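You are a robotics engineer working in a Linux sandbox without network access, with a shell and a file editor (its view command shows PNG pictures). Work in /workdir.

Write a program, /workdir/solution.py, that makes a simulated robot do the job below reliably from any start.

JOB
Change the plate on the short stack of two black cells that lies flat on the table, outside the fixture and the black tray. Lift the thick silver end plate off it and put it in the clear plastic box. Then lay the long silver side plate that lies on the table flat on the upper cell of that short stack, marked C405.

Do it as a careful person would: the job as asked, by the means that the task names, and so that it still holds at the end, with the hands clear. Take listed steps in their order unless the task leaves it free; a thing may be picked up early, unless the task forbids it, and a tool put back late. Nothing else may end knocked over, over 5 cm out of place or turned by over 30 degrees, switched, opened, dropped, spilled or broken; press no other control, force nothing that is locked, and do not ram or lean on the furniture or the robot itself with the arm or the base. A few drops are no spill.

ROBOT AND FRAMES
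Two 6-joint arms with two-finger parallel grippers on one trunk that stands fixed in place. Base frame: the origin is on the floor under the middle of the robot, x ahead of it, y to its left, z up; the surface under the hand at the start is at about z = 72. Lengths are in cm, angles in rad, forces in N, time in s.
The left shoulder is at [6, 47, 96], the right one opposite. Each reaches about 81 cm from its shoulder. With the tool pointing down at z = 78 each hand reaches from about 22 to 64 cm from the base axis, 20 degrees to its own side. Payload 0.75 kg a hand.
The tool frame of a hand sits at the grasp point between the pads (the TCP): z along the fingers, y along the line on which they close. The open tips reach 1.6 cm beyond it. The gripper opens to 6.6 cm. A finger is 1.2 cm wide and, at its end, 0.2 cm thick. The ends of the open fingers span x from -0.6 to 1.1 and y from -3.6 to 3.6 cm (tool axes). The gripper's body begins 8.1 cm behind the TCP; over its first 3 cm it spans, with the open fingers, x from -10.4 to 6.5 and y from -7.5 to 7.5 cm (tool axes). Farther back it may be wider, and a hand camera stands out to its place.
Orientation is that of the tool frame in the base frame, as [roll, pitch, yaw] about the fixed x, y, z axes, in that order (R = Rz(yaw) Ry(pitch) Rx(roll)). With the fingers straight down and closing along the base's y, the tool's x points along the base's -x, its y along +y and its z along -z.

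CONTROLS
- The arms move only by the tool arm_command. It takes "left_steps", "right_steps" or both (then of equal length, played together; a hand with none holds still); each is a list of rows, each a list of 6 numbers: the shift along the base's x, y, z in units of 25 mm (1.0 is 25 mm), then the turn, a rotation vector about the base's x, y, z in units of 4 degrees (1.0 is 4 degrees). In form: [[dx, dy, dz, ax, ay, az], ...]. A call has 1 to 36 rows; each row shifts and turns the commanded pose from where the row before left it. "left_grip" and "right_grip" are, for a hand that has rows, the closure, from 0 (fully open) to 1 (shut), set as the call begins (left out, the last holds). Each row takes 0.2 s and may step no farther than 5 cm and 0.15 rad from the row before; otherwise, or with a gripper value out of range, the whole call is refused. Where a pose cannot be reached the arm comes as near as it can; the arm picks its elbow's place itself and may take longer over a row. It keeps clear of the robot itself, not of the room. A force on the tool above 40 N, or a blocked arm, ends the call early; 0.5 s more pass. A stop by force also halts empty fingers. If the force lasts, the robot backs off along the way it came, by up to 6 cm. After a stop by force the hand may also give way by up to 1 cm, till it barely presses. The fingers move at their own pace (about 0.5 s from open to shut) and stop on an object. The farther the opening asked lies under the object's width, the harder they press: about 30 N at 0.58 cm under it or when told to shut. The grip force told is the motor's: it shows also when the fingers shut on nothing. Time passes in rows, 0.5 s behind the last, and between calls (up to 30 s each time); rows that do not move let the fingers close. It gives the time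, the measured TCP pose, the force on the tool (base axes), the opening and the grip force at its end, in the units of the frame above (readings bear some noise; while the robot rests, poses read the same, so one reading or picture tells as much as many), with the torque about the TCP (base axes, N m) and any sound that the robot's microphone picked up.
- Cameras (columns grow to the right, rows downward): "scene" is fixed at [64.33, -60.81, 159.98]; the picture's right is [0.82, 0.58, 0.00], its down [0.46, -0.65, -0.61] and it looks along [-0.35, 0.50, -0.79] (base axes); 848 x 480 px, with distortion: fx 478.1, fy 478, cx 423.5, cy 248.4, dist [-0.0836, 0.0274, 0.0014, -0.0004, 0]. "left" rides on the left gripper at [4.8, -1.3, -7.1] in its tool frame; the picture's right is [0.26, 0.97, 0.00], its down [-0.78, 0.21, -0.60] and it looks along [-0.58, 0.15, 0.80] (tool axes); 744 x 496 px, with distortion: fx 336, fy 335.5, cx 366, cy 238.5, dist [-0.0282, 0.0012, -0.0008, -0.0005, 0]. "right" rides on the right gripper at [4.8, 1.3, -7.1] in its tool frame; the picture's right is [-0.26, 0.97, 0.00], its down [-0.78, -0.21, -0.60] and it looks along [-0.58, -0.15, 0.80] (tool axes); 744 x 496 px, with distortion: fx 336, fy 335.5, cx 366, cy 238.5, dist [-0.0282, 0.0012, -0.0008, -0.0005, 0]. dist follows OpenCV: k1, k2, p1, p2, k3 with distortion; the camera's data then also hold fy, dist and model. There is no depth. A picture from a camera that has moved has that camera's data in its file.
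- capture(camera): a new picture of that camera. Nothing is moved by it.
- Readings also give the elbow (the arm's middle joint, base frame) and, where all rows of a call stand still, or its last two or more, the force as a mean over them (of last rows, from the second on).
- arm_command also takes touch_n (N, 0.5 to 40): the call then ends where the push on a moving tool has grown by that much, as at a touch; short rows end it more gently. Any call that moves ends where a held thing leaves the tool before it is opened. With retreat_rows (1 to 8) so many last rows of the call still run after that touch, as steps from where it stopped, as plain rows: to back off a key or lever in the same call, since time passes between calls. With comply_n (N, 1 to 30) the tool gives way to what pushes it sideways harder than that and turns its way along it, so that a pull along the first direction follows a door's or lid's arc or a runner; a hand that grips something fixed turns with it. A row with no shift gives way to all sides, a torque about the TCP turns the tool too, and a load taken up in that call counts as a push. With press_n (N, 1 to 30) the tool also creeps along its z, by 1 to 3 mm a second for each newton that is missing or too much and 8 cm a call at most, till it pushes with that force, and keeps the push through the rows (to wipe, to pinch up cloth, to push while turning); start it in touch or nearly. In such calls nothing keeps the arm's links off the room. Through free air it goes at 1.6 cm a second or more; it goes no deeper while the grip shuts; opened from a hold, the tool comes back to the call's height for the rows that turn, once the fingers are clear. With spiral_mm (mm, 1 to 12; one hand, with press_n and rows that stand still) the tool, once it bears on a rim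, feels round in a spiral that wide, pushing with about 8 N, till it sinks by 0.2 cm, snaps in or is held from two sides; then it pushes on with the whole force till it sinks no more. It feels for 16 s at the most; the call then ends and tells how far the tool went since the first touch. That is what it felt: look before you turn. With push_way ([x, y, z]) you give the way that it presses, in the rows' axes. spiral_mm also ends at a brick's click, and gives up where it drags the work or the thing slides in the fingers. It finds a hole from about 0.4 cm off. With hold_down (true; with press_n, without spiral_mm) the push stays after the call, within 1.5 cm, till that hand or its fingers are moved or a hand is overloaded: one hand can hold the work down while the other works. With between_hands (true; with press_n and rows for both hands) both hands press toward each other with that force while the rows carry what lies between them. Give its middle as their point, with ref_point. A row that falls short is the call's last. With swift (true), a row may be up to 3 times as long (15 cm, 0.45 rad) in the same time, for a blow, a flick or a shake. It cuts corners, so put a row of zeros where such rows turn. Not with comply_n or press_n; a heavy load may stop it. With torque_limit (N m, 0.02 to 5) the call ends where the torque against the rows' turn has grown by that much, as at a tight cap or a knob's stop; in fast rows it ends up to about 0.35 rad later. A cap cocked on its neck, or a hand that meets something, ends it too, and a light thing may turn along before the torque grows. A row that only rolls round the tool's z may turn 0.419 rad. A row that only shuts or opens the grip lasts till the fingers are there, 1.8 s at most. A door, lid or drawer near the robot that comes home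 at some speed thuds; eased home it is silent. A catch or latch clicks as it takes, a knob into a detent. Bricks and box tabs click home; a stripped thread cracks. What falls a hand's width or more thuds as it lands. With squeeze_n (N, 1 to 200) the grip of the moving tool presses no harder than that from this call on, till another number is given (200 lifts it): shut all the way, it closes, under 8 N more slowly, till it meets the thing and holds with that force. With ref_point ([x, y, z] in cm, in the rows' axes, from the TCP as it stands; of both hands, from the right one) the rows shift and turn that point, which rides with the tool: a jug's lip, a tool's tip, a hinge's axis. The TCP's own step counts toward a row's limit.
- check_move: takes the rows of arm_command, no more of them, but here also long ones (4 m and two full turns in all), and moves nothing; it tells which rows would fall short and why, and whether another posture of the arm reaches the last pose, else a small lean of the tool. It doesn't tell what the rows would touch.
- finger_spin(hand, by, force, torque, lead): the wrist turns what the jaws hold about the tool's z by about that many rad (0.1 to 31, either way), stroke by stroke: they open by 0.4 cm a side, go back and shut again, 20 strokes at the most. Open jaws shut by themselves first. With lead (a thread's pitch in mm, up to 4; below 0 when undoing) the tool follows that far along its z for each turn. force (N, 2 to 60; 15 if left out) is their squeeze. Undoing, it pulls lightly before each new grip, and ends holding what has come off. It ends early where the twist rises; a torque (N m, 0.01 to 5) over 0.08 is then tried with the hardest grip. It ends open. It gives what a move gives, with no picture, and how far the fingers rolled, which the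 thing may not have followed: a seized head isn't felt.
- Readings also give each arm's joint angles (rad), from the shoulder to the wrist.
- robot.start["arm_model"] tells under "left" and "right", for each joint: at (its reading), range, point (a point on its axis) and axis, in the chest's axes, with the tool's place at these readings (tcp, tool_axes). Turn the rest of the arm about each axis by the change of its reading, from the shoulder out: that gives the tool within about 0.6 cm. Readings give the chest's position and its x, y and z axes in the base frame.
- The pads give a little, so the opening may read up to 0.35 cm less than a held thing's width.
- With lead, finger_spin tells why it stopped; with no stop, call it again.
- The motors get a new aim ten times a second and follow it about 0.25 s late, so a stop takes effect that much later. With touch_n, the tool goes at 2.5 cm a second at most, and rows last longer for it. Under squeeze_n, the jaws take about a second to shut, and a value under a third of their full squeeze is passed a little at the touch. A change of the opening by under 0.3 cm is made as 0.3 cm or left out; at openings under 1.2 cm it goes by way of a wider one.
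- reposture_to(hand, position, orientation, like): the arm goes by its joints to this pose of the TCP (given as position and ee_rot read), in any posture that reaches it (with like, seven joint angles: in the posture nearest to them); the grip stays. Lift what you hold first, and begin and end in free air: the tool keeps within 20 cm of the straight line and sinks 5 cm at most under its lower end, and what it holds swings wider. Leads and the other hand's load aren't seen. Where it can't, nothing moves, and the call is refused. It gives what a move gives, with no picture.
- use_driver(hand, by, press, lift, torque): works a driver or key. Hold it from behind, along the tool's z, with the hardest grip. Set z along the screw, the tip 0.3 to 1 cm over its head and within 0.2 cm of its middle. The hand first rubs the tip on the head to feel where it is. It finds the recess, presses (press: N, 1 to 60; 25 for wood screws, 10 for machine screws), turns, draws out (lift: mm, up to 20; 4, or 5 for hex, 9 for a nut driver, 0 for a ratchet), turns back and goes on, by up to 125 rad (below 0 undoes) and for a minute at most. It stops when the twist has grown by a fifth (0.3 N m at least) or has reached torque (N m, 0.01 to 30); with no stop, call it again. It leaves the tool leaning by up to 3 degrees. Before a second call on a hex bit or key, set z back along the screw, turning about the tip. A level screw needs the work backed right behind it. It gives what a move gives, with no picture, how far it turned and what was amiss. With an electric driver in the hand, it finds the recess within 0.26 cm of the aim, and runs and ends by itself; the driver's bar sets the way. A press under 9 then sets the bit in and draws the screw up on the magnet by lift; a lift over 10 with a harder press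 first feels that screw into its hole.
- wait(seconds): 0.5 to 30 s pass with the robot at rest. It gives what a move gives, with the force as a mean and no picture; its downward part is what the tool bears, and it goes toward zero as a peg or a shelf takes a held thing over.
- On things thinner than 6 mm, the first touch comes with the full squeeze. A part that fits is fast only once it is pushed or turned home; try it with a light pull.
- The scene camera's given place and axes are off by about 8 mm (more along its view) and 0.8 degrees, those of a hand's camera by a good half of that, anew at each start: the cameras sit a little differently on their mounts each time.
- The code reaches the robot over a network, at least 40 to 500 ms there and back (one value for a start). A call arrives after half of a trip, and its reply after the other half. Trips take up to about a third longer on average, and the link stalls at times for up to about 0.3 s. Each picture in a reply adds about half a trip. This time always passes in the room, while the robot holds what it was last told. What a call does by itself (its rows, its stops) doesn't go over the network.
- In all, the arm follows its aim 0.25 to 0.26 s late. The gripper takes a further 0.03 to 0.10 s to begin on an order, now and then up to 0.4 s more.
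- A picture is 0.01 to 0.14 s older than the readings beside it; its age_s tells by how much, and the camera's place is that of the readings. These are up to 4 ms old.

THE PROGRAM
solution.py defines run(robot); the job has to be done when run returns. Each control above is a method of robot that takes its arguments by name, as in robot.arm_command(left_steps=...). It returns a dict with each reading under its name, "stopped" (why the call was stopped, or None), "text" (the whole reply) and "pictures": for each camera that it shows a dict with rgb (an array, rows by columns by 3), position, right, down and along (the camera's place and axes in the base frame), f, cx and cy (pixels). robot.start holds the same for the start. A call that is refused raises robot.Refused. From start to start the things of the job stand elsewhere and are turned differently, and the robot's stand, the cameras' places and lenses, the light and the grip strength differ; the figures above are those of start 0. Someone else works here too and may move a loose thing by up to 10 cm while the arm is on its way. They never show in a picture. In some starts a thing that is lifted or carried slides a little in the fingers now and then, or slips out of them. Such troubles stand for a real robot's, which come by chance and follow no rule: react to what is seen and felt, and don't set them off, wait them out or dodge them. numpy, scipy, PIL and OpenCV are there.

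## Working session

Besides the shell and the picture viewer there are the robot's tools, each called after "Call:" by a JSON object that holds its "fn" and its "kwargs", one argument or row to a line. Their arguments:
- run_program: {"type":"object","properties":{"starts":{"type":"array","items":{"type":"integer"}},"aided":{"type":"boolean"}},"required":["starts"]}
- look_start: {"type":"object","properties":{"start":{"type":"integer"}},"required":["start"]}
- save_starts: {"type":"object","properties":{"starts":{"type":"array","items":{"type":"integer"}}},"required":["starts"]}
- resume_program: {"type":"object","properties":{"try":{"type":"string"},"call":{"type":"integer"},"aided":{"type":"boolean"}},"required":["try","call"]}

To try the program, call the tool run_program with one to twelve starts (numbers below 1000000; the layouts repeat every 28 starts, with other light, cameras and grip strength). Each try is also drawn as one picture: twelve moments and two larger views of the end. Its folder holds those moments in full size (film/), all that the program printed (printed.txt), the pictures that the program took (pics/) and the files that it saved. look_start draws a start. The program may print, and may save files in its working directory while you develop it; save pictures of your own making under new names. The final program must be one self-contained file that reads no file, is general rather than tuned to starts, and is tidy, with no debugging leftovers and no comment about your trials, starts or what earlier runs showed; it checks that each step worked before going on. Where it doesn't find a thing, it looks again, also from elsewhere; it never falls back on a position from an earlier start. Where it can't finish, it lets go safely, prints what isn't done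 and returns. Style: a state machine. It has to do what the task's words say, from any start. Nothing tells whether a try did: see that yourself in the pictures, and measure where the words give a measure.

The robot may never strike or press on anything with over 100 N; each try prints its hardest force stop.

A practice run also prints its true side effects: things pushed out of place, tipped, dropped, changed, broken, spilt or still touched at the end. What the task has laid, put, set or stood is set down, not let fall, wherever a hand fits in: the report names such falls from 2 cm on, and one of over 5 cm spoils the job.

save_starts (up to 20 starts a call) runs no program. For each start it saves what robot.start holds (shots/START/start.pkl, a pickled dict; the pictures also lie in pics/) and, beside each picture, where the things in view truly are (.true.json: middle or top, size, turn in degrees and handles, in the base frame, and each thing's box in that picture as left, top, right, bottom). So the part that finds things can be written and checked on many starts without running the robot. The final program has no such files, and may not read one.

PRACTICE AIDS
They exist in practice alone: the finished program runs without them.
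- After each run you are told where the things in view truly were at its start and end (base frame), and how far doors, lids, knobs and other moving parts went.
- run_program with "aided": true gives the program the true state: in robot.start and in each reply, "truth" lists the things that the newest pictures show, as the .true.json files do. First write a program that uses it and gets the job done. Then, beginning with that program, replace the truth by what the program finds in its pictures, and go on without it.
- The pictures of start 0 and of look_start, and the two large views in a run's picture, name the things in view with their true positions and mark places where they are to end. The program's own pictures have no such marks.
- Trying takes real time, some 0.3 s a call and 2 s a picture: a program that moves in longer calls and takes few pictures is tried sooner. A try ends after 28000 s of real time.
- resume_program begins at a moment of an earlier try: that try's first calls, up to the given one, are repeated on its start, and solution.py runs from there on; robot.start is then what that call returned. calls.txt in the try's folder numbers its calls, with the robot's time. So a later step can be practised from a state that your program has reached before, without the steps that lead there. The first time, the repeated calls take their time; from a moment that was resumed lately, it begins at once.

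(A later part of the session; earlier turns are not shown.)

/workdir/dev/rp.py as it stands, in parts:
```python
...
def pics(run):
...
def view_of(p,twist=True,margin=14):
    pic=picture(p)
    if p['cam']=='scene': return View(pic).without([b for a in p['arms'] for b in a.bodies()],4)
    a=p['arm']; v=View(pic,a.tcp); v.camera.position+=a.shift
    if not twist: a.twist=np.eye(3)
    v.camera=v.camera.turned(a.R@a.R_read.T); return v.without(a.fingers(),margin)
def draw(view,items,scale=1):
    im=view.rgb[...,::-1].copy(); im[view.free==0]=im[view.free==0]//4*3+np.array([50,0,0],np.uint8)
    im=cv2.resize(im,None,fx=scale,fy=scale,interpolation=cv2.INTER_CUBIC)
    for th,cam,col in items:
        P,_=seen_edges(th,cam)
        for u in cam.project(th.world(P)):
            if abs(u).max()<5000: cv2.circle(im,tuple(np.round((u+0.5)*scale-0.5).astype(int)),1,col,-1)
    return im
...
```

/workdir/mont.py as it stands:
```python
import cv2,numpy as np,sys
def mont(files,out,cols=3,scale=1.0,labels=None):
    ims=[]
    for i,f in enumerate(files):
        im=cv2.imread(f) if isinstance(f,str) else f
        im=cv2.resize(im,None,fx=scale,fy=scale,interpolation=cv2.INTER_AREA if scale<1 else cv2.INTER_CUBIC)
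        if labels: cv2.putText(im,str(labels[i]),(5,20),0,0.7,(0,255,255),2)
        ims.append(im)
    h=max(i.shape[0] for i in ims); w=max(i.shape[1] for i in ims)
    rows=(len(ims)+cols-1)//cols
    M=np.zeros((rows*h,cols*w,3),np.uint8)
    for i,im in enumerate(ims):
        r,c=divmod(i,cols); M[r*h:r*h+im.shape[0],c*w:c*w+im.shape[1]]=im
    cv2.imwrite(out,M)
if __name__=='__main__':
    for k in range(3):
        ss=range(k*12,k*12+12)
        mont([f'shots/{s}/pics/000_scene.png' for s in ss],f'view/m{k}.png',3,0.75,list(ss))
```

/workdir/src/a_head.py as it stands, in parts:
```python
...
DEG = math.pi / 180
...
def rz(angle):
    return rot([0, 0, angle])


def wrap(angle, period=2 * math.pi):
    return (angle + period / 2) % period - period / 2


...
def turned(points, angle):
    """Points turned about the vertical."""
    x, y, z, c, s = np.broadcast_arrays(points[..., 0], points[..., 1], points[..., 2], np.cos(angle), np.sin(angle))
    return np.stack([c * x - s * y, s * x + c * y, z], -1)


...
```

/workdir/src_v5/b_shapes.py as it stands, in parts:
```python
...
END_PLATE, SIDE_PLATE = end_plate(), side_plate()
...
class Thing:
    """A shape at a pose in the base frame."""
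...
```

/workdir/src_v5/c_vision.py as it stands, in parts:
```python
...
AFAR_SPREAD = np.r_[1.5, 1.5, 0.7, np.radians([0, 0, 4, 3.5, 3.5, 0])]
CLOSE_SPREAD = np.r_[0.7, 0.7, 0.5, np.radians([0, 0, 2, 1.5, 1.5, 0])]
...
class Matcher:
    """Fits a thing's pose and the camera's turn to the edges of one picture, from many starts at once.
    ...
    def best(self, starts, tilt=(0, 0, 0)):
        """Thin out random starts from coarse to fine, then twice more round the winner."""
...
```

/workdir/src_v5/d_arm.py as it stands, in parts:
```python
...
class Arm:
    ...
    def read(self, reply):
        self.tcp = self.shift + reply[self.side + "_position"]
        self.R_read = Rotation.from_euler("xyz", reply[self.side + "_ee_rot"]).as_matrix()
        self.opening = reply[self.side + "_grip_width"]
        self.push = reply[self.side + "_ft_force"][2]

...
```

View /workdir/runs/028_start5/film.png

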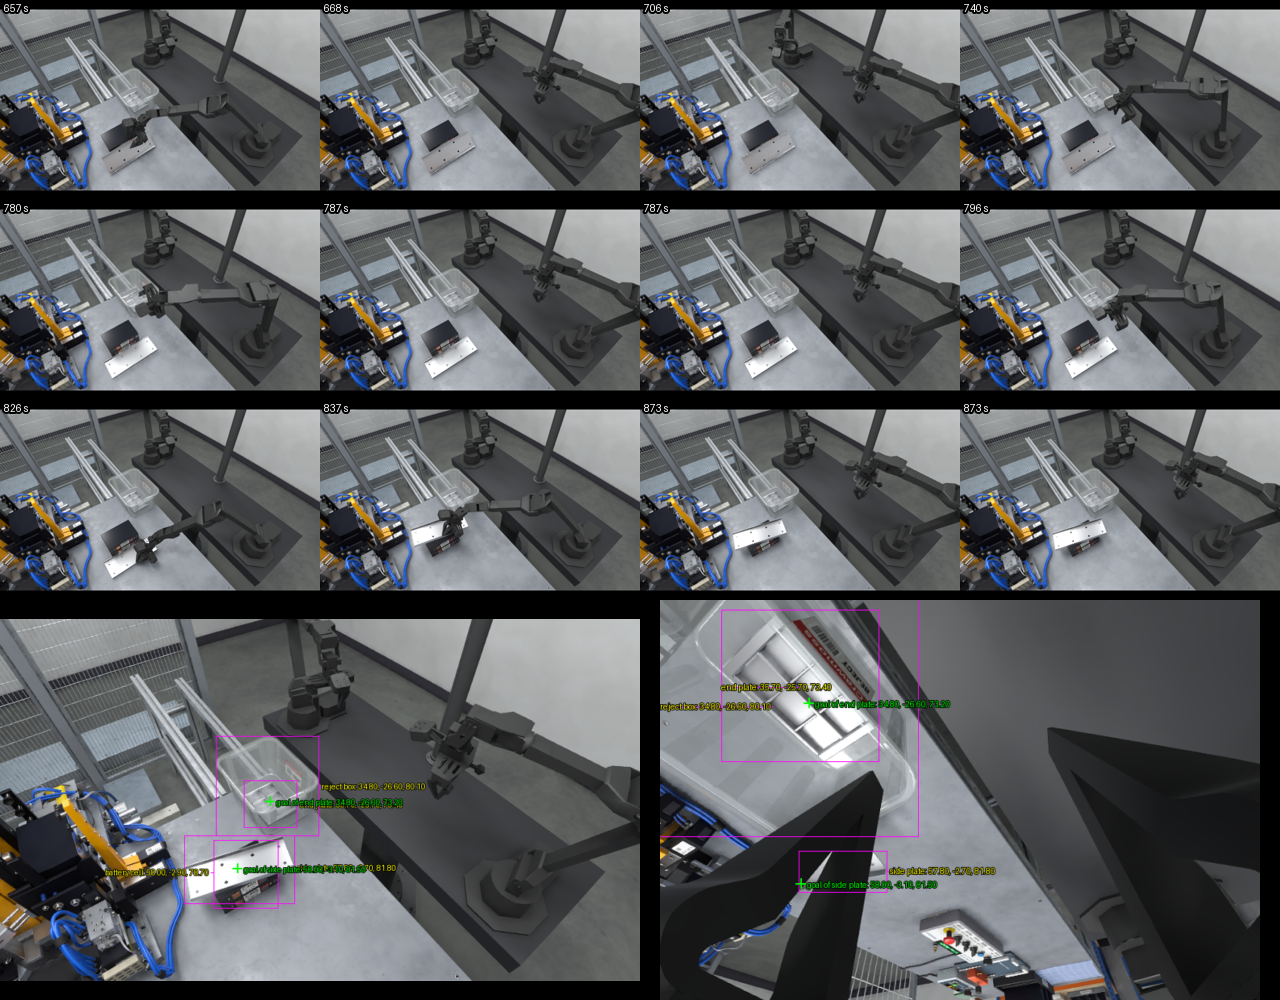

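Call:
{"fn": "run_program", "kwargs": {
  "starts": [9,10,12,13,14,15,16,17],
  "aided": true
}}

```text
start 9: the program ran to its end; ended at 290 s after 148 calls; force stops 1, the hardest at 40 N; side effects: none; picture: runs/029_start9/film.png
truly, at the start (base frame, cm): end plate middle [54.8, -3.0, 82.0], turned -90.0 degrees; reject box middle [38.0, -25.0, 80.1], turned 0.0 degrees; side plate middle [35.4, 29.7, 72.8], turned 153.0 degrees; battery cell middle [53.0, -2.8, 78.7], turned 0.0 degrees; battery cell middle [53.0, -2.8, 74.2], turned 0.0 degrees
truly, at the end (base frame, cm): end plate middle [40.5, -21.8, 73.4], turned -179.0 degrees; reject box middle [38.2, -24.3, 80.1], turned 0.0 degrees; side plate middle [53.0, -3.4, 81.8], turned -4.0 degrees; battery cell middle [53.0, -2.8, 78.7], turned 0.0 degrees
truly, parts that move: red stop button slides from 0 (shut) to 8 (open) mm: 0 at the start, 0 to 0 on the way, 0 at the end; rear clamp switch turns from 0 (shut) to 90 (open) degrees: 0 at the start, 0 to 0 on the way, 0 at the end; front clamp switch turns from 0 (shut) to 90 (open) degrees: 0 at the start, 0 to 0 on the way, 0 at the end; side clamp switch turns from 0 (shut) to 90 (open) degrees: 0 at the start, 0 to 0 on the way, 0 at the end; console power switch turns from 0 (shut) to 90 (open) degrees: 90 at the start, 90 to 90 on the way, 90 at the end; tall yellow clamp slides from 0 (shut) to 20 (open) mm: 0 at the start, 0 to 0 on the way, 0 at the end; short yellow clamp slides from 0 (shut) to 20 (open) mm: 0 at the start, 0 to 0 on the way, 0 at the end; near black pusher slides from 0 (shut) to 20 (open) mm: 0 at the start, 0 to 0 on the way, 0 at the end
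   STOP 27 stopped in row 25 (right hand): the force on the tool passed its limit at 40 N (the readin
   STOP 71 stopped in row 7 (left hand): the held thing left the tool; the commanded pose is now the 
Setback: the part slipped out of the fingers.
Done: the end plate is in the box and the side plate lies on the stack.
calls 148 pics 26 t 289.6 cpu 63 legs 4

start 10: the program ran to its end; ended at 255 s after 113 calls; force stops 0; side effects: none; picture: runs/029_start10/film.png
truly, at the start (base frame, cm): end plate middle [54.8, -3.0, 82.0], turned -90.0 degrees; reject box middle [38.0, -25.0, 80.1], turned 0.0 degrees; side plate middle [51.2, 24.1, 72.8], turned -171.0 degrees; battery cell middle [53.0, -2.8, 78.7], turned 0.0 degrees; battery cell middle [53.0, -2.8, 74.2], turned 0.0 degrees
truly, at the end (base frame, cm): end plate middle [38.0, -26.0, 73.4], turned 2.0 degrees; reject box middle [38.0, -25.0, 80.1], turned 0.0 degrees; side plate middle [53.1, -3.5, 81.8], turned 176.0 degrees; battery cell middle [53.0, -2.8, 78.7], turned 0.0 degrees
truly, parts that move: red stop button slides from 0 (shut) to 8 (open) mm: 0 at the start, 0 to 0 on the way, 0 at the end; rear clamp switch turns from 0 (shut) to 90 (open) degrees: 0 at the start, 0 to 0 on the way, 0 at the end; front clamp switch turns from 0 (shut) to 90 (open) degrees: 0 at the start, 0 to 0 on the way, 0 at the end; side clamp switch turns from 0 (shut) to 90 (open) degrees: 0 at the start, 0 to 0 on the way, 0 at the end; blue reset button slides from 0 (shut) to 4 (open) mm: -0 at the start, -0 to -0 on the way, -0 at the end; console power switch turns from 0 (shut) to 90 (open) degrees: 90 at the start, 90 to 90 on the way, 90 at the end; tall yellow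 clamp slides from 0 (shut) to 20 (open) mm: 0 at the start, 0 to 0 on the way, 0 at the end; short yellow clamp slides from 0 (shut) to 20 (open) mm: 0 at the start, 0 to 0 on the way, 0 at the end
Done: the end plate is in the box and the side plate lies on the stack.
calls 113 pics 22 t 254.9 cpu 49 legs 3

start 12: the program ran to its end; ended at 1050 s after 412 calls; force stops 0; side effects: none; picture: runs/029_start12/film.png
truly, at the start (base frame, cm): end plate middle [54.8, -3.0, 82.0], turned -90.0 degrees; reject box middle [34.9, -30.7, 80.1], turned -180.0 degrees; side plate middle [57.8, 30.0, 72.8], turned -159.0 degrees; battery cell middle [53.0, -2.8, 78.7], turned 0.0 degrees; battery cell middle [53.0, -2.8, 74.2], turned 0.0 degrees
truly, at the end (base frame, cm): end plate middle [35.4, -30.8, 73.4], turned 0.0 degrees; reject box middle [34.9, -30.7, 80.1], turned -180.0 degrees; side plate middle [37.0, 10.0, 72.8], turned 30.0 degrees; battery cell middle [53.0, -2.8, 78.7], turned 0.0 degrees
truly, parts that move: tall yellow clamp slides from 0 (shut) to 20 (open) mm: 0 at the start, 0 to 0 on the way, 0 at the end; short yellow clamp slides from 0 (shut) to 20 (open) mm: 0 at the start, 0 to 0 on the way, 0 at the end; near black pusher slides from 0 (shut) to 20 (open) mm: 0 at the start, 0 to 0 on the way, 0 at the end; red stop button slides from 0 (shut) to 8 (open) mm: 0 at the start, 0 to 0 on the way, 0 at the end; rear clamp switch turns from 0 (shut) to 90 (open) degrees: 0 at the start, 0 to 0 on the way, 0 at the end; front clamp switch turns from 0 (shut) to 90 (open) degrees: 0 at the start, 0 to 0 on the way, 0 at the end; side clamp switch turns from 0 (shut) to 90 (open) degrees: 0 at the start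, 0 to 0 on the way, 0 at the end; blue reset button slides from 0 (shut) to 4 (open) mm: -0 at the start, -0 to -0 on the way, -0 at the end
solution.py:327: RuntimeWarning: invalid value encountered in divide
  score /= len(points)
   STOP 45 stopped in row 13 (right hand): the held thing left the tool; the commanded pose is now th
Setback: the part slipped out of the fingers.
Not done: the side plate isn't laid on the stack.
calls 412 pics 126 t 1049.8 cpu 356 legs 4

start 13: the program ran to its end; ended at 494 s after 180 calls; force stops 0; side effects: none; picture: runs/029_start13/film.png
truly, at the start (base frame, cm): end plate middle [59.8, -8.0, 82.0], turned -90.0 degrees; reject box middle [43.0, -30.0, 80.1], turned 0.0 degrees; side plate middle [57.7, 19.5, 72.8], turned 91.0 degrees; battery cell middle [58.0, -7.8, 78.7], turned 0.0 degrees
truly, at the end (base frame, cm): end plate middle [50.6, -30.5, 73.4], turned 180.0 degrees; reject box middle [49.2, -30.8, 80.1], turned 0.0 degrees; side plate middle [58.1, -8.2, 81.8], turned 8.0 degrees; battery cell middle [58.0, -7.8, 78.7], turned 0.0 degrees
truly, parts that move: red stop button slides from 0 (shut) to 8 (open) mm: 0 at the start, 0 to 0 on the way, 0 at the end; rear clamp switch turns from 0 (shut) to 90 (open) degrees: 0 at the start, 0 to 0 on the way, 0 at the end; front clamp switch turns from 0 (shut) to 90 (open) degrees: 0 at the start, 0 to 0 on the way, 0 at the end; side clamp switch turns from 0 (shut) to 90 (open) degrees: 0 at the start, 0 to 0 on the way, 0 at the end; tall yellow clamp slides from 0 (shut) to 20 (open) mm: 0 at the start, 0 to 0 on the way, 0 at the end; short yellow clamp slides from 0 (shut) to 20 (open) mm: 0 at the start, 0 to 0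 on the way, 0 at the end; near black pusher slides from 0 (shut) to 20 (open) mm: 0 at the start, 0 to 0 on the way, 0 at the end; blue reset button slides from 0 (shut) to 4 (open) mm: -0 at the start, -0 to -0 on the way, -0 at the end
Setback: there is no safe way to move the end plate.
Setback: the side plate isn't under the hand.
Done: the end plate is in the box and the side plate lies on the stack.
calls 180 pics 36 t 492.8 cpu 97 legs 4

start 14: the program ran to its end; ended at 195 s after 96 calls; force stops 0; side effects: none; picture: runs/029_start14/film.png
truly, at the start (base frame, cm): end plate middle [49.8, -3.0, 82.0], turned -90.0 degrees; reject box middle [34.0, -30.2, 80.1], turned 1.0 degrees; side plate middle [33.4, 19.2, 72.8], turned 50.0 degrees; battery cell middle [48.0, -2.8, 78.7], turned 0.0 degrees; battery cell middle [48.0, -2.8, 74.2], turned 0.0 degrees
truly, at the end (base frame, cm): end plate middle [35.0, -28.7, 73.4], turned 180.0 degrees; reject box middle [34.0, -30.2, 80.1], turned 1.0 degrees; side plate middle [48.1, -1.5, 81.8], turned 179.0 degrees; battery cell middle [48.0, -2.8, 78.7], turned 0.0 degrees
truly, parts that move: red stop button slides from 0 (shut) to 8 (open) mm: 0 at the start, 0 to 0 on the way, 0 at the end; rear clamp switch turns from 0 (shut) to 90 (open) degrees: 0 at the start, 0 to 0 on the way, 0 at the end; front clamp switch turns from 0 (shut) to 90 (open) degrees: 0 at the start, 0 to 0 on the way, 0 at the end; side clamp switch turns from 0 (shut) to 90 (open) degrees: 0 at the start, 0 to 0 on the way, 0 at the end; blue reset button slides from 0 (shut) to 4 (open) mm: -0 at the start, -0 to -0 on the way, -0 at the end; console power switch turns from 0 (shut)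 to 90 (open) degrees: 90 at the start, 90 to 90 on the way, 90 at the end; tall yellow clamp slides from 0 (shut) to 20 (open) mm: 0 at the start, 0 to 0 on the way, 0 at the end; short yellow clamp slides from 0 (shut) to 20 (open) mm: 0 at the start, 0 to 0 on the way, 0 at the end
Done: the end plate is in the box and the side plate lies on the stack.
calls 96 pics 16 t 194.5 cpu 37 legs 2

start 15: the program ran to its end; ended at 389 s after 159 calls; force stops 0; side effects: none; picture: runs/029_start15/film.png
truly, at the start (base frame, cm): end plate middle [54.8, -3.0, 82.0], turned -90.0 degrees; reject box middle [38.0, -25.0, 80.1], turned 0.0 degrees; side plate middle [42.7, 20.7, 72.8], turned -73.0 degrees; battery cell middle [53.0, -2.8, 78.7], turned 0.0 degrees; battery cell middle [53.0, -2.8, 74.2], turned 0.0 degrees
truly, at the end (base frame, cm): end plate middle [37.9, -24.7, 73.4], turned 3.0 degrees; reject box middle [37.9, -25.2, 80.1], turned -1.0 degrees; side plate middle [52.1, -3.6, 81.8], turned -5.0 degrees; battery cell middle [53.0, -2.8, 78.7], turned 0.0 degrees
truly, parts that move: red stop button slides from 0 (shut) to 8 (open) mm: 0 at the start, 0 to 0 on the way, 0 at the end; rear clamp switch turns from 0 (shut) to 90 (open) degrees: 0 at the start, 0 to 0 on the way, 0 at the end; console power switch turns from 0 (shut) to 90 (open) degrees: 90 at the start, 90 to 90 on the way, 90 at the end; front clamp switch turns from 0 (shut) to 90 (open) degrees: 0 at the start, 0 to 0 on the way, 0 at the end; side clamp switch turns from 0 (shut) to 90 (open) degrees: 0 at the start, 0 to 0 on the way, 0 at the end; tall yellow clamp slides from 0 (shut) to 20 (open) mm: 0 at the start, 0 to 0 on the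 way, 0 at the end; short yellow clamp slides from 0 (shut) to 20 (open) mm: 0 at the start, 0 to 0 on the way, 0 at the end; near black pusher slides from 0 (shut) to 20 (open) mm: 0 at the start, 0 to 0 on the way, 0 at the end
Setback: the side plate isn't under the hand.
Done: the end plate is in the box and the side plate lies on the stack.
calls 159 pics 31 t 387.7 cpu 72 legs 4

start 16: the program ran to its end; ended at 219 s after 95 calls; force stops 0; side effects: none; picture: runs/029_start16/film.png
truly, at the start (base frame, cm): end plate middle [59.8, -3.0, 82.0], turned -90.0 degrees; reject box middle [43.0, -25.0, 80.1], turned 0.0 degrees; side plate middle [42.5, 28.3, 72.8], turned 91.0 degrees; battery cell middle [58.0, -2.8, 78.7], turned 0.0 degrees
truly, at the end (base frame, cm): end plate middle [44.0, -25.6, 73.4], turned 178.0 degrees; reject box middle [43.0, -25.0, 80.1], turned 0.0 degrees; side plate middle [57.9, -2.4, 81.8], turned -13.0 degrees; battery cell middle [58.0, -2.8, 78.7], turned 0.0 degrees
truly, parts that move: tall yellow clamp slides from 0 (shut) to 20 (open) mm: 0 at the start, 0 to 0 on the way, 0 at the end; red stop button slides from 0 (shut) to 8 (open) mm: 0 at the start, 0 to 0 on the way, 0 at the end; short yellow clamp slides from 0 (shut) to 20 (open) mm: 0 at the start, 0 to 0 on the way, 0 at the end; near black pusher slides from 0 (shut) to 20 (open) mm: 0 at the start, 0 to 0 on the way, 0 at the end; rear clamp switch turns from 0 (shut) to 90 (open) degrees: 0 at the start, 0 to 0 on the way, 0 at the end; front clamp switch turns from 0 (shut) to 90 (open) degrees: 0 at the start, 0 to 0 on the way, 0 at the end; side clamp switch turns from 0 (shut) to 90 (open) degrees: 0 at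 the start, 0 to 0 on the way, 0 at the end
Done: the end plate is in the box and the side plate lies on the stack.
calls 95 pics 18 t 218.3 cpu 41 legs 3

start 17: the program ran to its end; ended at 362 s after 159 calls; force stops 0; side effects: none; picture: runs/029_start17/film.png
truly, at the start (base frame, cm): end plate middle [54.8, -3.0, 82.0], turned -90.0 degrees; reject box middle [40.1, -29.0, 80.1], turned 4.0 degrees; side plate middle [57.9, 21.2, 72.8], turned 87.0 degrees; battery cell middle [53.0, -2.8, 78.7], turned 0.0 degrees; battery cell middle [53.0, -2.8, 74.2], turned 0.0 degrees
truly, at the end (base frame, cm): end plate middle [41.5, -30.0, 73.4], turned -175.0 degrees; reject box middle [40.1, -29.0, 80.1], turned 4.0 degrees; side plate middle [53.6, -3.0, 81.8], turned -3.0 degrees; battery cell middle [53.0, -2.8, 78.7], turned 0.0 degrees
truly, parts that move: red stop button slides from 0 (shut) to 8 (open) mm: 0 at the start, 0 to 0 on the way, 0 at the end; rear clamp switch turns from 0 (shut) to 90 (open) degrees: 0 at the start, 0 to 0 on the way, 0 at the end; blue reset button slides from 0 (shut) to 4 (open) mm: -0 at the start, -0 to -0 on the way, -0 at the end; console power switch turns from 0 (shut) to 90 (open) degrees: 90 at the start, 90 to 90 on the way, 90 at the end; front clamp switch turns from 0 (shut) to 90 (open) degrees: 0 at the start, 0 to 0 on the way, 0 at the end; tall yellow clamp slides from 0 (shut) to 20 (open) mm: 0 at the start, 0 to 0 on the way, 0 at the end; short yellow clamp slides from 0 (shut) to 20 (open) mm: 0 at the start, 0 to 0 on the way, 0 at the end; near black pusher slides from 0 (shut) to 20 (open) mm: 0 at the start, 0 to 0 on the way, 0 at the end
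Setback: the end plate isn't under the hand.
Setback: the fingers hold the side plate in the wrong place.
Setback: the part slipped out of the fingers.
Done: the end plate is in the box and the side plate lies on the stack.
calls 159 pics 33 t 361.4 cpu 81 legs 5
```

```bash
cd /workdir; grep -v "shift" runs/029_start12/diag.txt | sed -n 30,125p
```

```text
[grasp] call 35 t 78
    lowered: off [0.2 0.2 0.3] [ 0.2  0.6 -0.5]
    shut 0.59
    #10 end plate q0.55 s0.64 err [1.4 1.7 0.7] -1
    route ['[ 35.5 -29.3  77.2] [-0. 30.  0.]'] 3 from [48.8 -4.2 83.3] [41. 30.  0.] R 49.7
[lift] call 43 t 90
   STOP 45 stopped in row 13 (right hand): the held thing left the tool; the commanded pose is now th
Setback: the part slipped out of the fingers.
[recover] call 45 t 97
[survey] call 48 t 102
    #11 end plate q0.57 s1.00 err [1.1 1.6 0.4] -1
    #11 stack q0.71 s0.70 err [ 0.6  1.5 -0. ] -1
    #11 box q0.59 s0.98 err [3.4 3.  2.6] -0
    #11 side plate q0.54 s1.00 err [1.7 1.4 0.6] -1
[choose] call 51 t 109
    plan right c0.2 carry grip [0.1 0. ] pick [49.4 -4.8 81.5] [45. 15.  0.] place [ 34.9 -29.3  72.9] [180.  15.   0.] reach [55.  36.6]
[approach] call 51 t 109
    #12 end plate q0.57 s1.00 err [1.1 1.6 0.4] -1
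    #13 end plate q0.57 s0.94 err [ 0.9  1.5 -0. ] -1
[hover] call 55 t 117
    #14 end plate q0.56 s0.50 err [0.4 1.4 0. ] -1
[grasp] call 58 t 127
    lowered: off [0.  0.  0.3] [-0.1  0.2 -0. ]
    shut 0.59
    #15 end plate q0.52 s0.63 err [0.9 1.5 0.2] -1
    route ['[ 34.9 -29.3  77.2] [180.  15.   0.]'] 3 from [43.6 -6.9 83.3] [15. 15.  0.] R 50.1
[lift] call 67 t 140
[carry] call 69 t 148
[aim] call 73 t 163
    load q0.54 err [-0.2  1.4  0.6] -0 true tilt 2
    #16 box q0.54 s0.82 err [2.8 2.8 2.2] -0
    route ['[ 34.8 -29.3  77.2] [179.  15.   0.]'] 2 from [ 33.8 -29.7  95.4] [-180.   15.    0.] R 41.6
[set_down] call 74 t 163
    lowered: off [0.2 0.1 0.2] [ 0.  -0.2 -0.1]
[survey] call 84 t 179
    #17 end plate q0.36 s1.00 err [0.3 1.4 0.1] 0
    #17 stack q0.75 s1.00 err [ 0.5  1.5 -0. ] -1
    #17 box q0.61 s0.93 err [3.2 2.9 2.5] -0
    #17 side plate q0.54 s1.00 err [1.7 1.4 0.6] -1
[choose] call 87 t 187
    plan left c3.3 carry grip [ 0.4 -5.3] pick [61.1 26.7 72.2] [20. 25.  0.] place [35.  16.4 72.2] [-150.   25.    0.] reach [52.9 45. ]
[approach] call 87 t 187
    #18 side plate q0.52 s1.00 err [1.6 1.4 0.6] -1
    #19 side plate q0.69 s0.84 err [-0.   0.1  0. ] 2
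[hover] call 91 t 197
    #20 side plate q0.51 s0.40 err [0.9 1.5 0. ] -0
[grasp] call 94 t 209
    lowered: off [ 0.1  0.  -0.1] [-0.6  0.1  0.1]
    shut 0.16
    #21 side plate q0.61 s0.50 err [1.6 1.4 0.4] -0
    route ['[35.  16.4 76.6] [-150.   25.    0.]'] 4 from [60.4 25.4 74.1] [10. 25.  0.] R 51.3
[lift] call 103 t 222
[carry] call 105 t 228
[aim] call 109 t 241
    load q0.53 err [1.1 1.7 2.2] -0 true tilt 6
    #22 stack q0.76 s1.00 err [ 0.5  1.5 -0. ] -1
    route ['[35.  16.4 76.6] [-149.   25.    0.]'] 2 from [37.  16.8 90.2] [-150.   28.    1.] R 48.9
[set_down] call 110 t 241
    lowered: off [ 0.2 -0.2  0.2] [-0.3  0.1  0.5]
[survey] call 120 t 257
    #23 end plate q0.36 s1.00 err [0.4 1.5 0.3] 0
    #23 stack q0.75 s0.96 err [ 0.5  1.5 -0.1] -1
    #23 box q0.61 s0.93 err [3.2 2.9 2.5] -0
    #23 side plate q0.54 s0.98 err [ 0.3  1.6 -0.3] -1
[choose] call 123 t 264
    plan right c0.2 carry grip [ 0.4 -5.3] pick [40.7  7.2 72.2] [29. 40. -0.] place [53.9 -6.8 81.2] [-1. 40.  0.] reach [52.3 52.3]
[approach] call 123 t 264
    #24 side plate q0.53 s0.98 err [ 0.5  1.6 -0.2] -1
    #25 side plate q0.59 s0.94 err [0.2 1.2 0.1] -1
[hover] call 127 t 274
    #26 side plate q0.72 s0.61 err [14.3 -1.6 10. ] -1
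    plan right c0.5 carry grip [ 0.4 -5.3] pick [54.2  4.  81.2] [29. 40. -0.] place [53.9 -6.8 81.2] [-1. 40.  0.] reach [55.4 51.2]
[approach] call 130 t 285
    #27 side plate q0.53 s1.00 err [0.8 1.6 0.1] -0
    plan right c0.2 carry grip [ 0.4 -5.3] pick [40.7  7.2 72.2] [30. 40.  0.] place [53.9 -6.8 81.2] [-1. 40.  0.] reach [51.1 51.2]
    #28 side plate q0.54 s0.98 err [ 0.5  1.6 -0.2] -1
    #29 side plate q0.63 s0.83 err [ 0.9  1.5 -1.5] -0
[hover] call 138 t 303
    #30 side plate q0.69 s0.62 err [13.5 -1.8 10.1] -1
    plan right c0.3 carry grip [ 0.4 -5.3] pick [53.5  3.8 81.2] [29. 40.  0.] place [53.9 -6.8 81.2] [-1. 40.  0.] reach [54.8 51.1]
[approach] call 141 t 315
    #31 side plate q0.53 s1.00 err [0.7 1.6 0. ] -0
    plan right c0.2 carry grip [ 0.4 -5.3] pick [40.7  7.2 72.2] [30. 40.  0.] place [53.9 -6.8 81.2] [-1. 40.  0.] reach [51.  51.1]
    #32 side plate q0.54 s0.98 err [ 0.5  1.6 -0.2] -0
    #33 side plate q0.58 s0.93 err [ 0.6  1.7 -0.7] -0
[hover] call 149 t 333
    #34 side plate q0.70 s0.61 err [13.8 -1.8 10. ] -1
    plan right c0.3 carry grip [ 0.4 -5.3] pick [53.7  3.8 81.2] [29. 40.  0.] place [53.9 -6.8 81.2] [-1. 40.  0.] reach [54.8 51. ]
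[approach] call 152 t 345
    #35 side plate q0.53 s1.00 err [0.8 1.6 0. ] -0
    plan right c0.2 carry grip [ 0.4 -5.3] pick [40.7  7.2 72.2] [30. 40.  0.] place [53.9 -6.8 81.2] [-1. 40.  0.] reach [50.9 51. ]
    #36 side plate q0.54 s0.98 err [ 0.5  1.6 -0.2] -1
    #37 side plate q0.58 s0.93 err [ 0.7  1.7 -0.9] -0
[hover] call 160 t 363
    #38 side plate q0.74 s0.61 err [13.9 -1.7  9.9] -1
    plan right c0.4 carry grip [ 0.4 -5.3] pick [53.9  3.8 81.2] [29. 40.  0.] place [53.9 -6.8 81.2] [-1. 40.  0.] reach [55.1 51.2]
```

View /workdir/runs/029_start12/film.png

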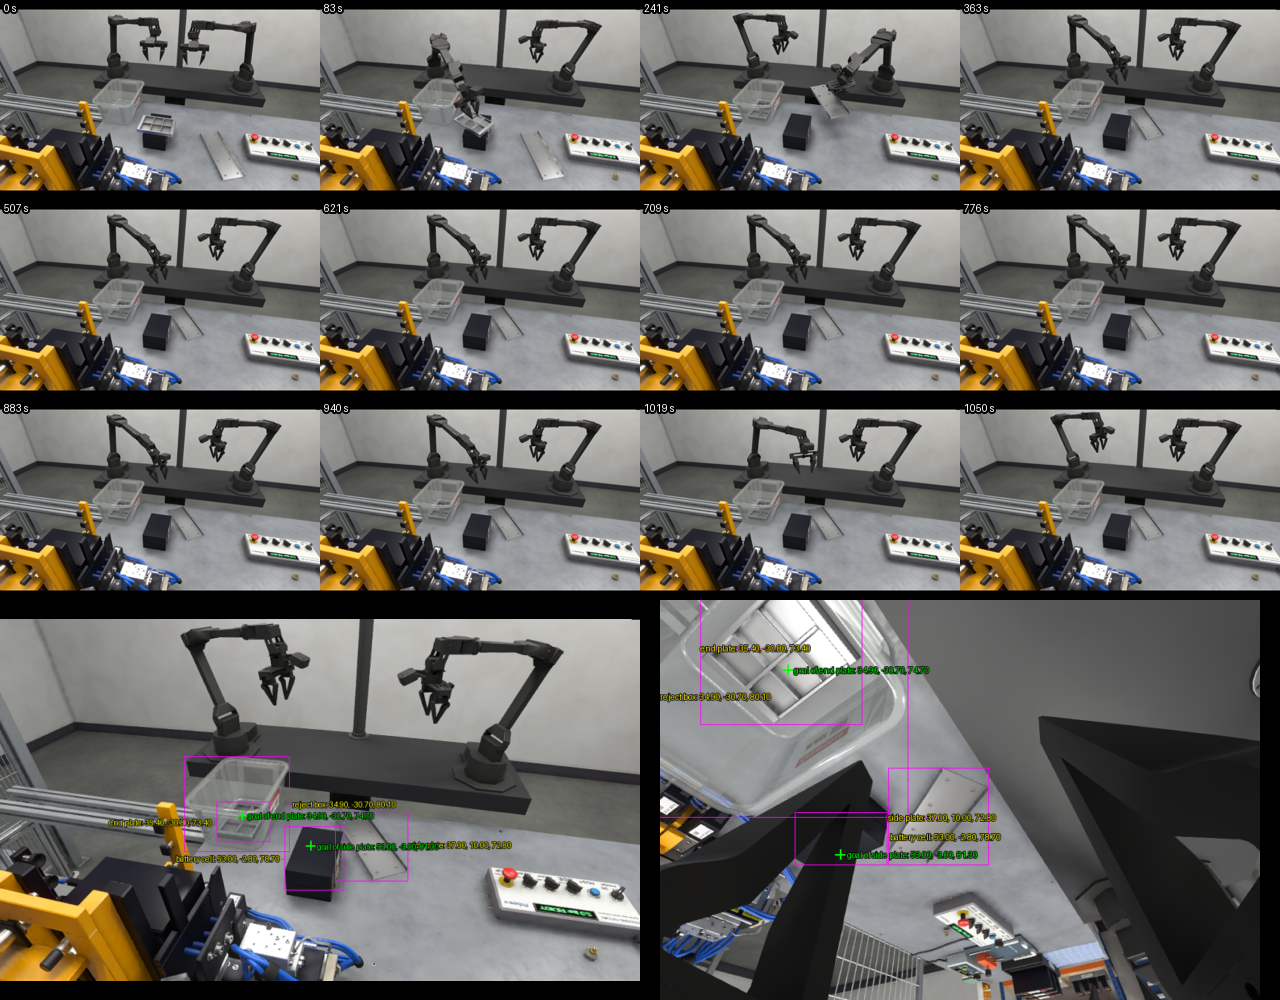

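```bash
cd /workdir; for s in 13 15 17; do echo "== $s"; grep -v "shift" runs/029_start$s/diag.txt | grep -B9 -A7 "^Setback" | cut -c1-150; done
```

```text
== 13
    #3 side plate q0.59 s1.00 err [0.9 2.5 0.3] 6
    #3 side plate NONE q0.26
[choose] call 13 t 36
    plan right c7.5 draw grip [6.  5.6] pick [54.1 -1.9 81.5] [81. 40.  0.] place [50.5  1.6 81.5] [71. 40.  0.] reach [56.  53.8]
[approach] call 13 t 36
    #4 end plate q0.42 s0.66 err [-0.  -0.3  0.5] 0
    #5 end plate q0.55 s0.78 err [-1.3  0.8  0.2] 3
[hover] call 19 t 54
    #6 end plate q0.42 s0.55 err [ 2.6 13.1 -7.6] -87
Setback: there is no safe way to move the end plate.
[recover] call 22 t 67
[survey] call 22 t 67
    #7 end plate NONE q0.23
    #7 end plate NONE q0.34
    #8 end plate q0.66 s0.85 err [ 2.2  1.6 -1.2] 5
    #8 end plate q0.44 s0.85 err [-0.1 -0.6  0.8] 0
    #8 stack q0.57 s0.66 err [-0.1 -0.   0.4] -0
--
    #19 box q0.58 s0.94 err [ 0.  -0.5  1.1] 0
    #19 side plate NONE q0.28
[choose] call 91 t 250
    plan left c4.6 carry grip [0.4 5.3] pick [53.3 21.8 72.2] [97. -0.  0.] place [39.2  9.  72.2] [-75.   0.   0.] reach [53.5 50.9]
[approach] call 91 t 250
    #20 side plate NONE q0.31
    #21 side plate q0.56 s0.90 err [-1.3  1.4  0.8] 5
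[hover] call 95 t 263
    #22 side plate NONE q0.40
Setback: the side plate isn't under the hand.
[recover] call 99 t 279
[survey] call 99 t 279
    #23 end plate q0.55 s1.00 err [-0.1 -0.2  0.3] -0
    #23 stack q0.66 s1.00 err [-0.1  0.1  0.2] -0
    #23 box q0.58 s0.94 err [-0.  -0.5  1.1] 0
    #23 side plate NONE q0.28
    #23 side plate NONE q0.28
== 15
    #21 box q0.64 s1.00 err [-1.8 -1.   1.5] 1
    #21 side plate q0.77 s1.00 err [-2.3 -1.3  0.6] -0
[choose] call 104 t 245
    plan left c1.2 carry grip [ 1.6 -5.3] pick [45.  22.6 72.2] [-73.  45.   0.] place [49.7  1.1 81.2] [-5. 45.  0.] reach [37.6 54.8]
[approach] call 104 t 245
    #22 side plate q0.78 s0.65 err [-2.3 -1.3  1.3] 0
    #23 side plate q0.65 s0.85 err [-0.6  1.5  0.7] 2
[hover] call 108 t 255
    #24 side plate NONE q0.33
Setback: the side plate isn't under the hand.
[recover] call 111 t 268
[survey] call 111 t 268
    #25 end plate q0.48 s1.00 err [-2.3 -1.5 -1.2] 1
    #25 stack q0.61 s1.00 err [-2.2 -1.3 -0.3] -0
    #25 box q0.64 s1.00 err [-1.8 -1.1  1.5] 1
    #25 side plate q0.75 s1.00 err [-2.3 -1.3  0.7] 0
[choose] call 115 t 279
== 17
    #1 box q0.60 s1.00 err [1.2 1.1 2.2] 0
    #1 side plate q0.67 s1.00 err [1.3 0.9 2.8] -0
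[choose] call 8 t 18
    plan left c4.7 draw grip [8.3 2.2] pick [53.9  5.7 81.5] [ 0. 35.  0.] place [53.3  5.7 81.5] [-30.  35.   0.] reach [55.1 51.6]
[approach] call 8 t 18
    #3 end plate q0.44 s1.00 err [1.1 0.8 1.7] 0
    #4 end plate q0.57 s0.72 err [-0.2 -0.7 -0.4] 2
[hover] call 12 t 25
    #5 end plate NONE q0.40
Setback: the end plate isn't under the hand.
[recover] call 15 t 34
[survey] call 15 t 34
    #6 end plate q0.45 s1.00 err [1.1 0.8 1.7] 0
    #6 stack NONE q0.52
    #6 box q0.60 s1.00 err [1.2 1.1 2.1] 0
    #6 side plate q0.67 s1.00 err [1.2 0.9 2.8] 0
[choose] call 19 t 48
--
[approach] call 77 t 162
    #18 side plate q0.66 s0.85 err [1.3 0.9 2.8] -0
    #19 side plate q0.64 s0.90 err [1.3 1.1 0.7] 0
[hover] call 81 t 173
    #20 side plate q0.53 s0.40 err [4.9 0.1 0.2] -1
[grasp] call 84 t 186
    lowered: off [ 0.1  0.  -0.5] [ 0.  -0.2 -0.2]
    shut 0.16
    #21 side plate q0.73 s0.51 err [1.2 1.  2.5] 0 true tilt 1
Setback: the fingers hold the side plate in the wrong place.
[recover] call 94 t 199
[survey] call 97 t 206
    #22 end plate q0.46 s1.00 err [1.2 0.7 0.9] -1
    #22 stack q0.66 s1.00 err [1.3 0.5 0.5] 0
    #22 box q0.60 s0.93 err [1.2 1.1 2.2] 0
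    #22 side plate q0.73 s1.00 err [1.3 0.9 2.4] 0
[choose] call 100 t 218
--
    #24 side plate q0.69 s0.81 err [ 1.1  1.7 -0.3] 1
[hover] call 104 t 227
    #25 side plate q0.60 s0.40 err [ 0.5  1.1 -0.8] -1
[grasp] call 107 t 239
    lowered: off [ 0.2 -0.1  0.2] [-0.1 -0.   0.3]
    shut 0.16
    #26 side plate q0.72 s0.68 err [1.3 1.  2.2] 0
    route ['[55.2  2.7 85.9] [-5. 45.  0.]'] 3 from [54.2 21.7 74.4] [-93.  45.   0.] R 49.3
[lift] call 115 t 251
Setback: the part slipped out of the fingers.
[recover] call 117 t 256
[survey] call 120 t 262
    #27 end plate q0.46 s1.00 err [1.2 0.7 0.8] -1
    #27 stack q0.65 s1.00 err [1.3 0.5 0.5] 0
    #27 box q0.60 s0.93 err [1.2 1.1 2.2] 0
    #27 side plate q0.73 s1.00 err [1.3 0.8 2.9] 0
[choose] call 123 t 269
```

```bash
cd /workdir; sed -n '/call 77 t 162/,/call 100 t/p' runs/029_start17/diag.txt | cut -c1-150; cat > dev/v1.py <<'EOF'
exec(open('/workdir/dev/rp.py').read())
def show(items, cols=3, f=0.7):
    ims=[]
    for run,n,sh in items:
        p=pics(run)[n-1]; v=view_of(p); k=p['things'][sh.name]; known=Thing(sh,k[0],rz(k[1]))
        m=Matcher(v,known,CLOSE_SPREAD if p['state']=='hover' else AFAR_SPREAD).best(3000)
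        print(run,n,p['cam'],p['state'],'q%.2f s%.2f'%(m.quality,m.share),'moved',m.thing.position-known.position,wrap(m.thing.yaw-known.yaw)/DEG,'turn',cv2.Rodrigues(m.turn)[0].ravel()/DEG, 'known-true', known.position-p['T'][sh].position)
        ims.append(cv2.resize(draw(v,[(known,v.camera,(0,0,255)),(m.thing,v.camera.turned(m.turn),(0,255,0))]),None,fx=f,fy=f,interpolation=cv2.INTER_AREA))
    while len(ims)%cols: ims.append(ims[0]*0)
    cv2.imwrite('/workdir/tmp_a.png',np.vstack([np.hstack(ims[i:i+cols]) for i in range(0,len(ims),cols)]))
if __name__=='__main__':
    show([('029_start13',6,END_PLATE),('029_start13',22,SIDE_PLATE),('029_start15',24,SIDE_PLATE),('029_start17',5,END_PLATE),('029_start17',20,SIDE_PLATE),('029_start12',26,SIDE_PLATE)],2,0.9)
EOF
python3 dev/v1.py
```

```text
[choose] call 77 t 162
    plan left c4.0 carry grip [0.4 5.3] pick [54.1 22.8 72.2] [87. -0.  0.] place [35.7 16.8 72.2] [30.  0.  0.] reach [53.6 42.8]
[approach] call 77 t 162
    #18 side plate q0.66 s0.85 err [1.3 0.9 2.8] -0
    #19 side plate q0.64 s0.90 err [1.3 1.1 0.7] 0
    shift [ 1.8  1.4 -0.3] twist [-0.7  2.7  2. ] 
[hover] call 81 t 173
    #20 side plate q0.53 s0.40 err [4.9 0.1 0.2] -1
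    shift [ 1.2  1.5 -0.5] twist [0.9 1.8 1.2] 
[grasp] call 84 t 186
    lowered: off [ 0.1  0.  -0.5] [ 0.  -0.2 -0.2]
    shut 0.16
    #21 side plate q0.73 s0.51 err [1.2 1.  2.5] 0 true tilt 1
Setback: the fingers hold the side plate in the wrong place.
[recover] call 94 t 199
[survey] call 97 t 206
    #22 end plate q0.46 s1.00 err [1.2 0.7 0.9] -1
    #22 stack q0.66 s1.00 err [1.3 0.5 0.5] 0
    #22 box q0.60 s0.93 err [1.2 1.1 2.2] 0
    #22 side plate q0.73 s1.00 err [1.3 0.9 2.4] 0
[choose] call 100 t 218
029_start13 6 right hover q0.40 s0.40 moved [ 0.46 -0.54  0.1 ] 0.7668131646805686 turn [ 0.75 -1.03  0.  ] known-true [-0.03  0.09  0.  ]
029_start13 22 left hover q0.40 s0.40 moved [ 0.45  2.29 -0.58] -0.02546093984648933 turn [-0.98  0.13 -0.  ] known-true [0.86 2.49 0.  ]
029_start15 24 left hover q0.32 s0.40 moved [-1.43 -1.05 -0.41] 0.731895326540366 turn [ 2.49 -2.96  0.  ] known-true [-9.87 -3.49  0.  ]
029_start17 5 left hover q0.45 s0.40 moved [ 0.71 -0.26  0.15] -1.0492075613414187 turn [-1.33 -0.27  0.  ] known-true [1.24 0.43 0.  ]
029_start17 20 left hover q0.53 s0.40 moved [ 0.53 -0.15  0.21] -0.7147495349927889 turn [ 0.84 -1.66  0.  ] known-true [4.34 0.22 0.  ]
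029_start12 26 right hover q0.56 s0.40 moved [ 0.08 -0.07 -0.02] 0.05948621258173515 turn [-0.4   0.73  0.  ] known-true [0.71 1.6  0.  ]
```

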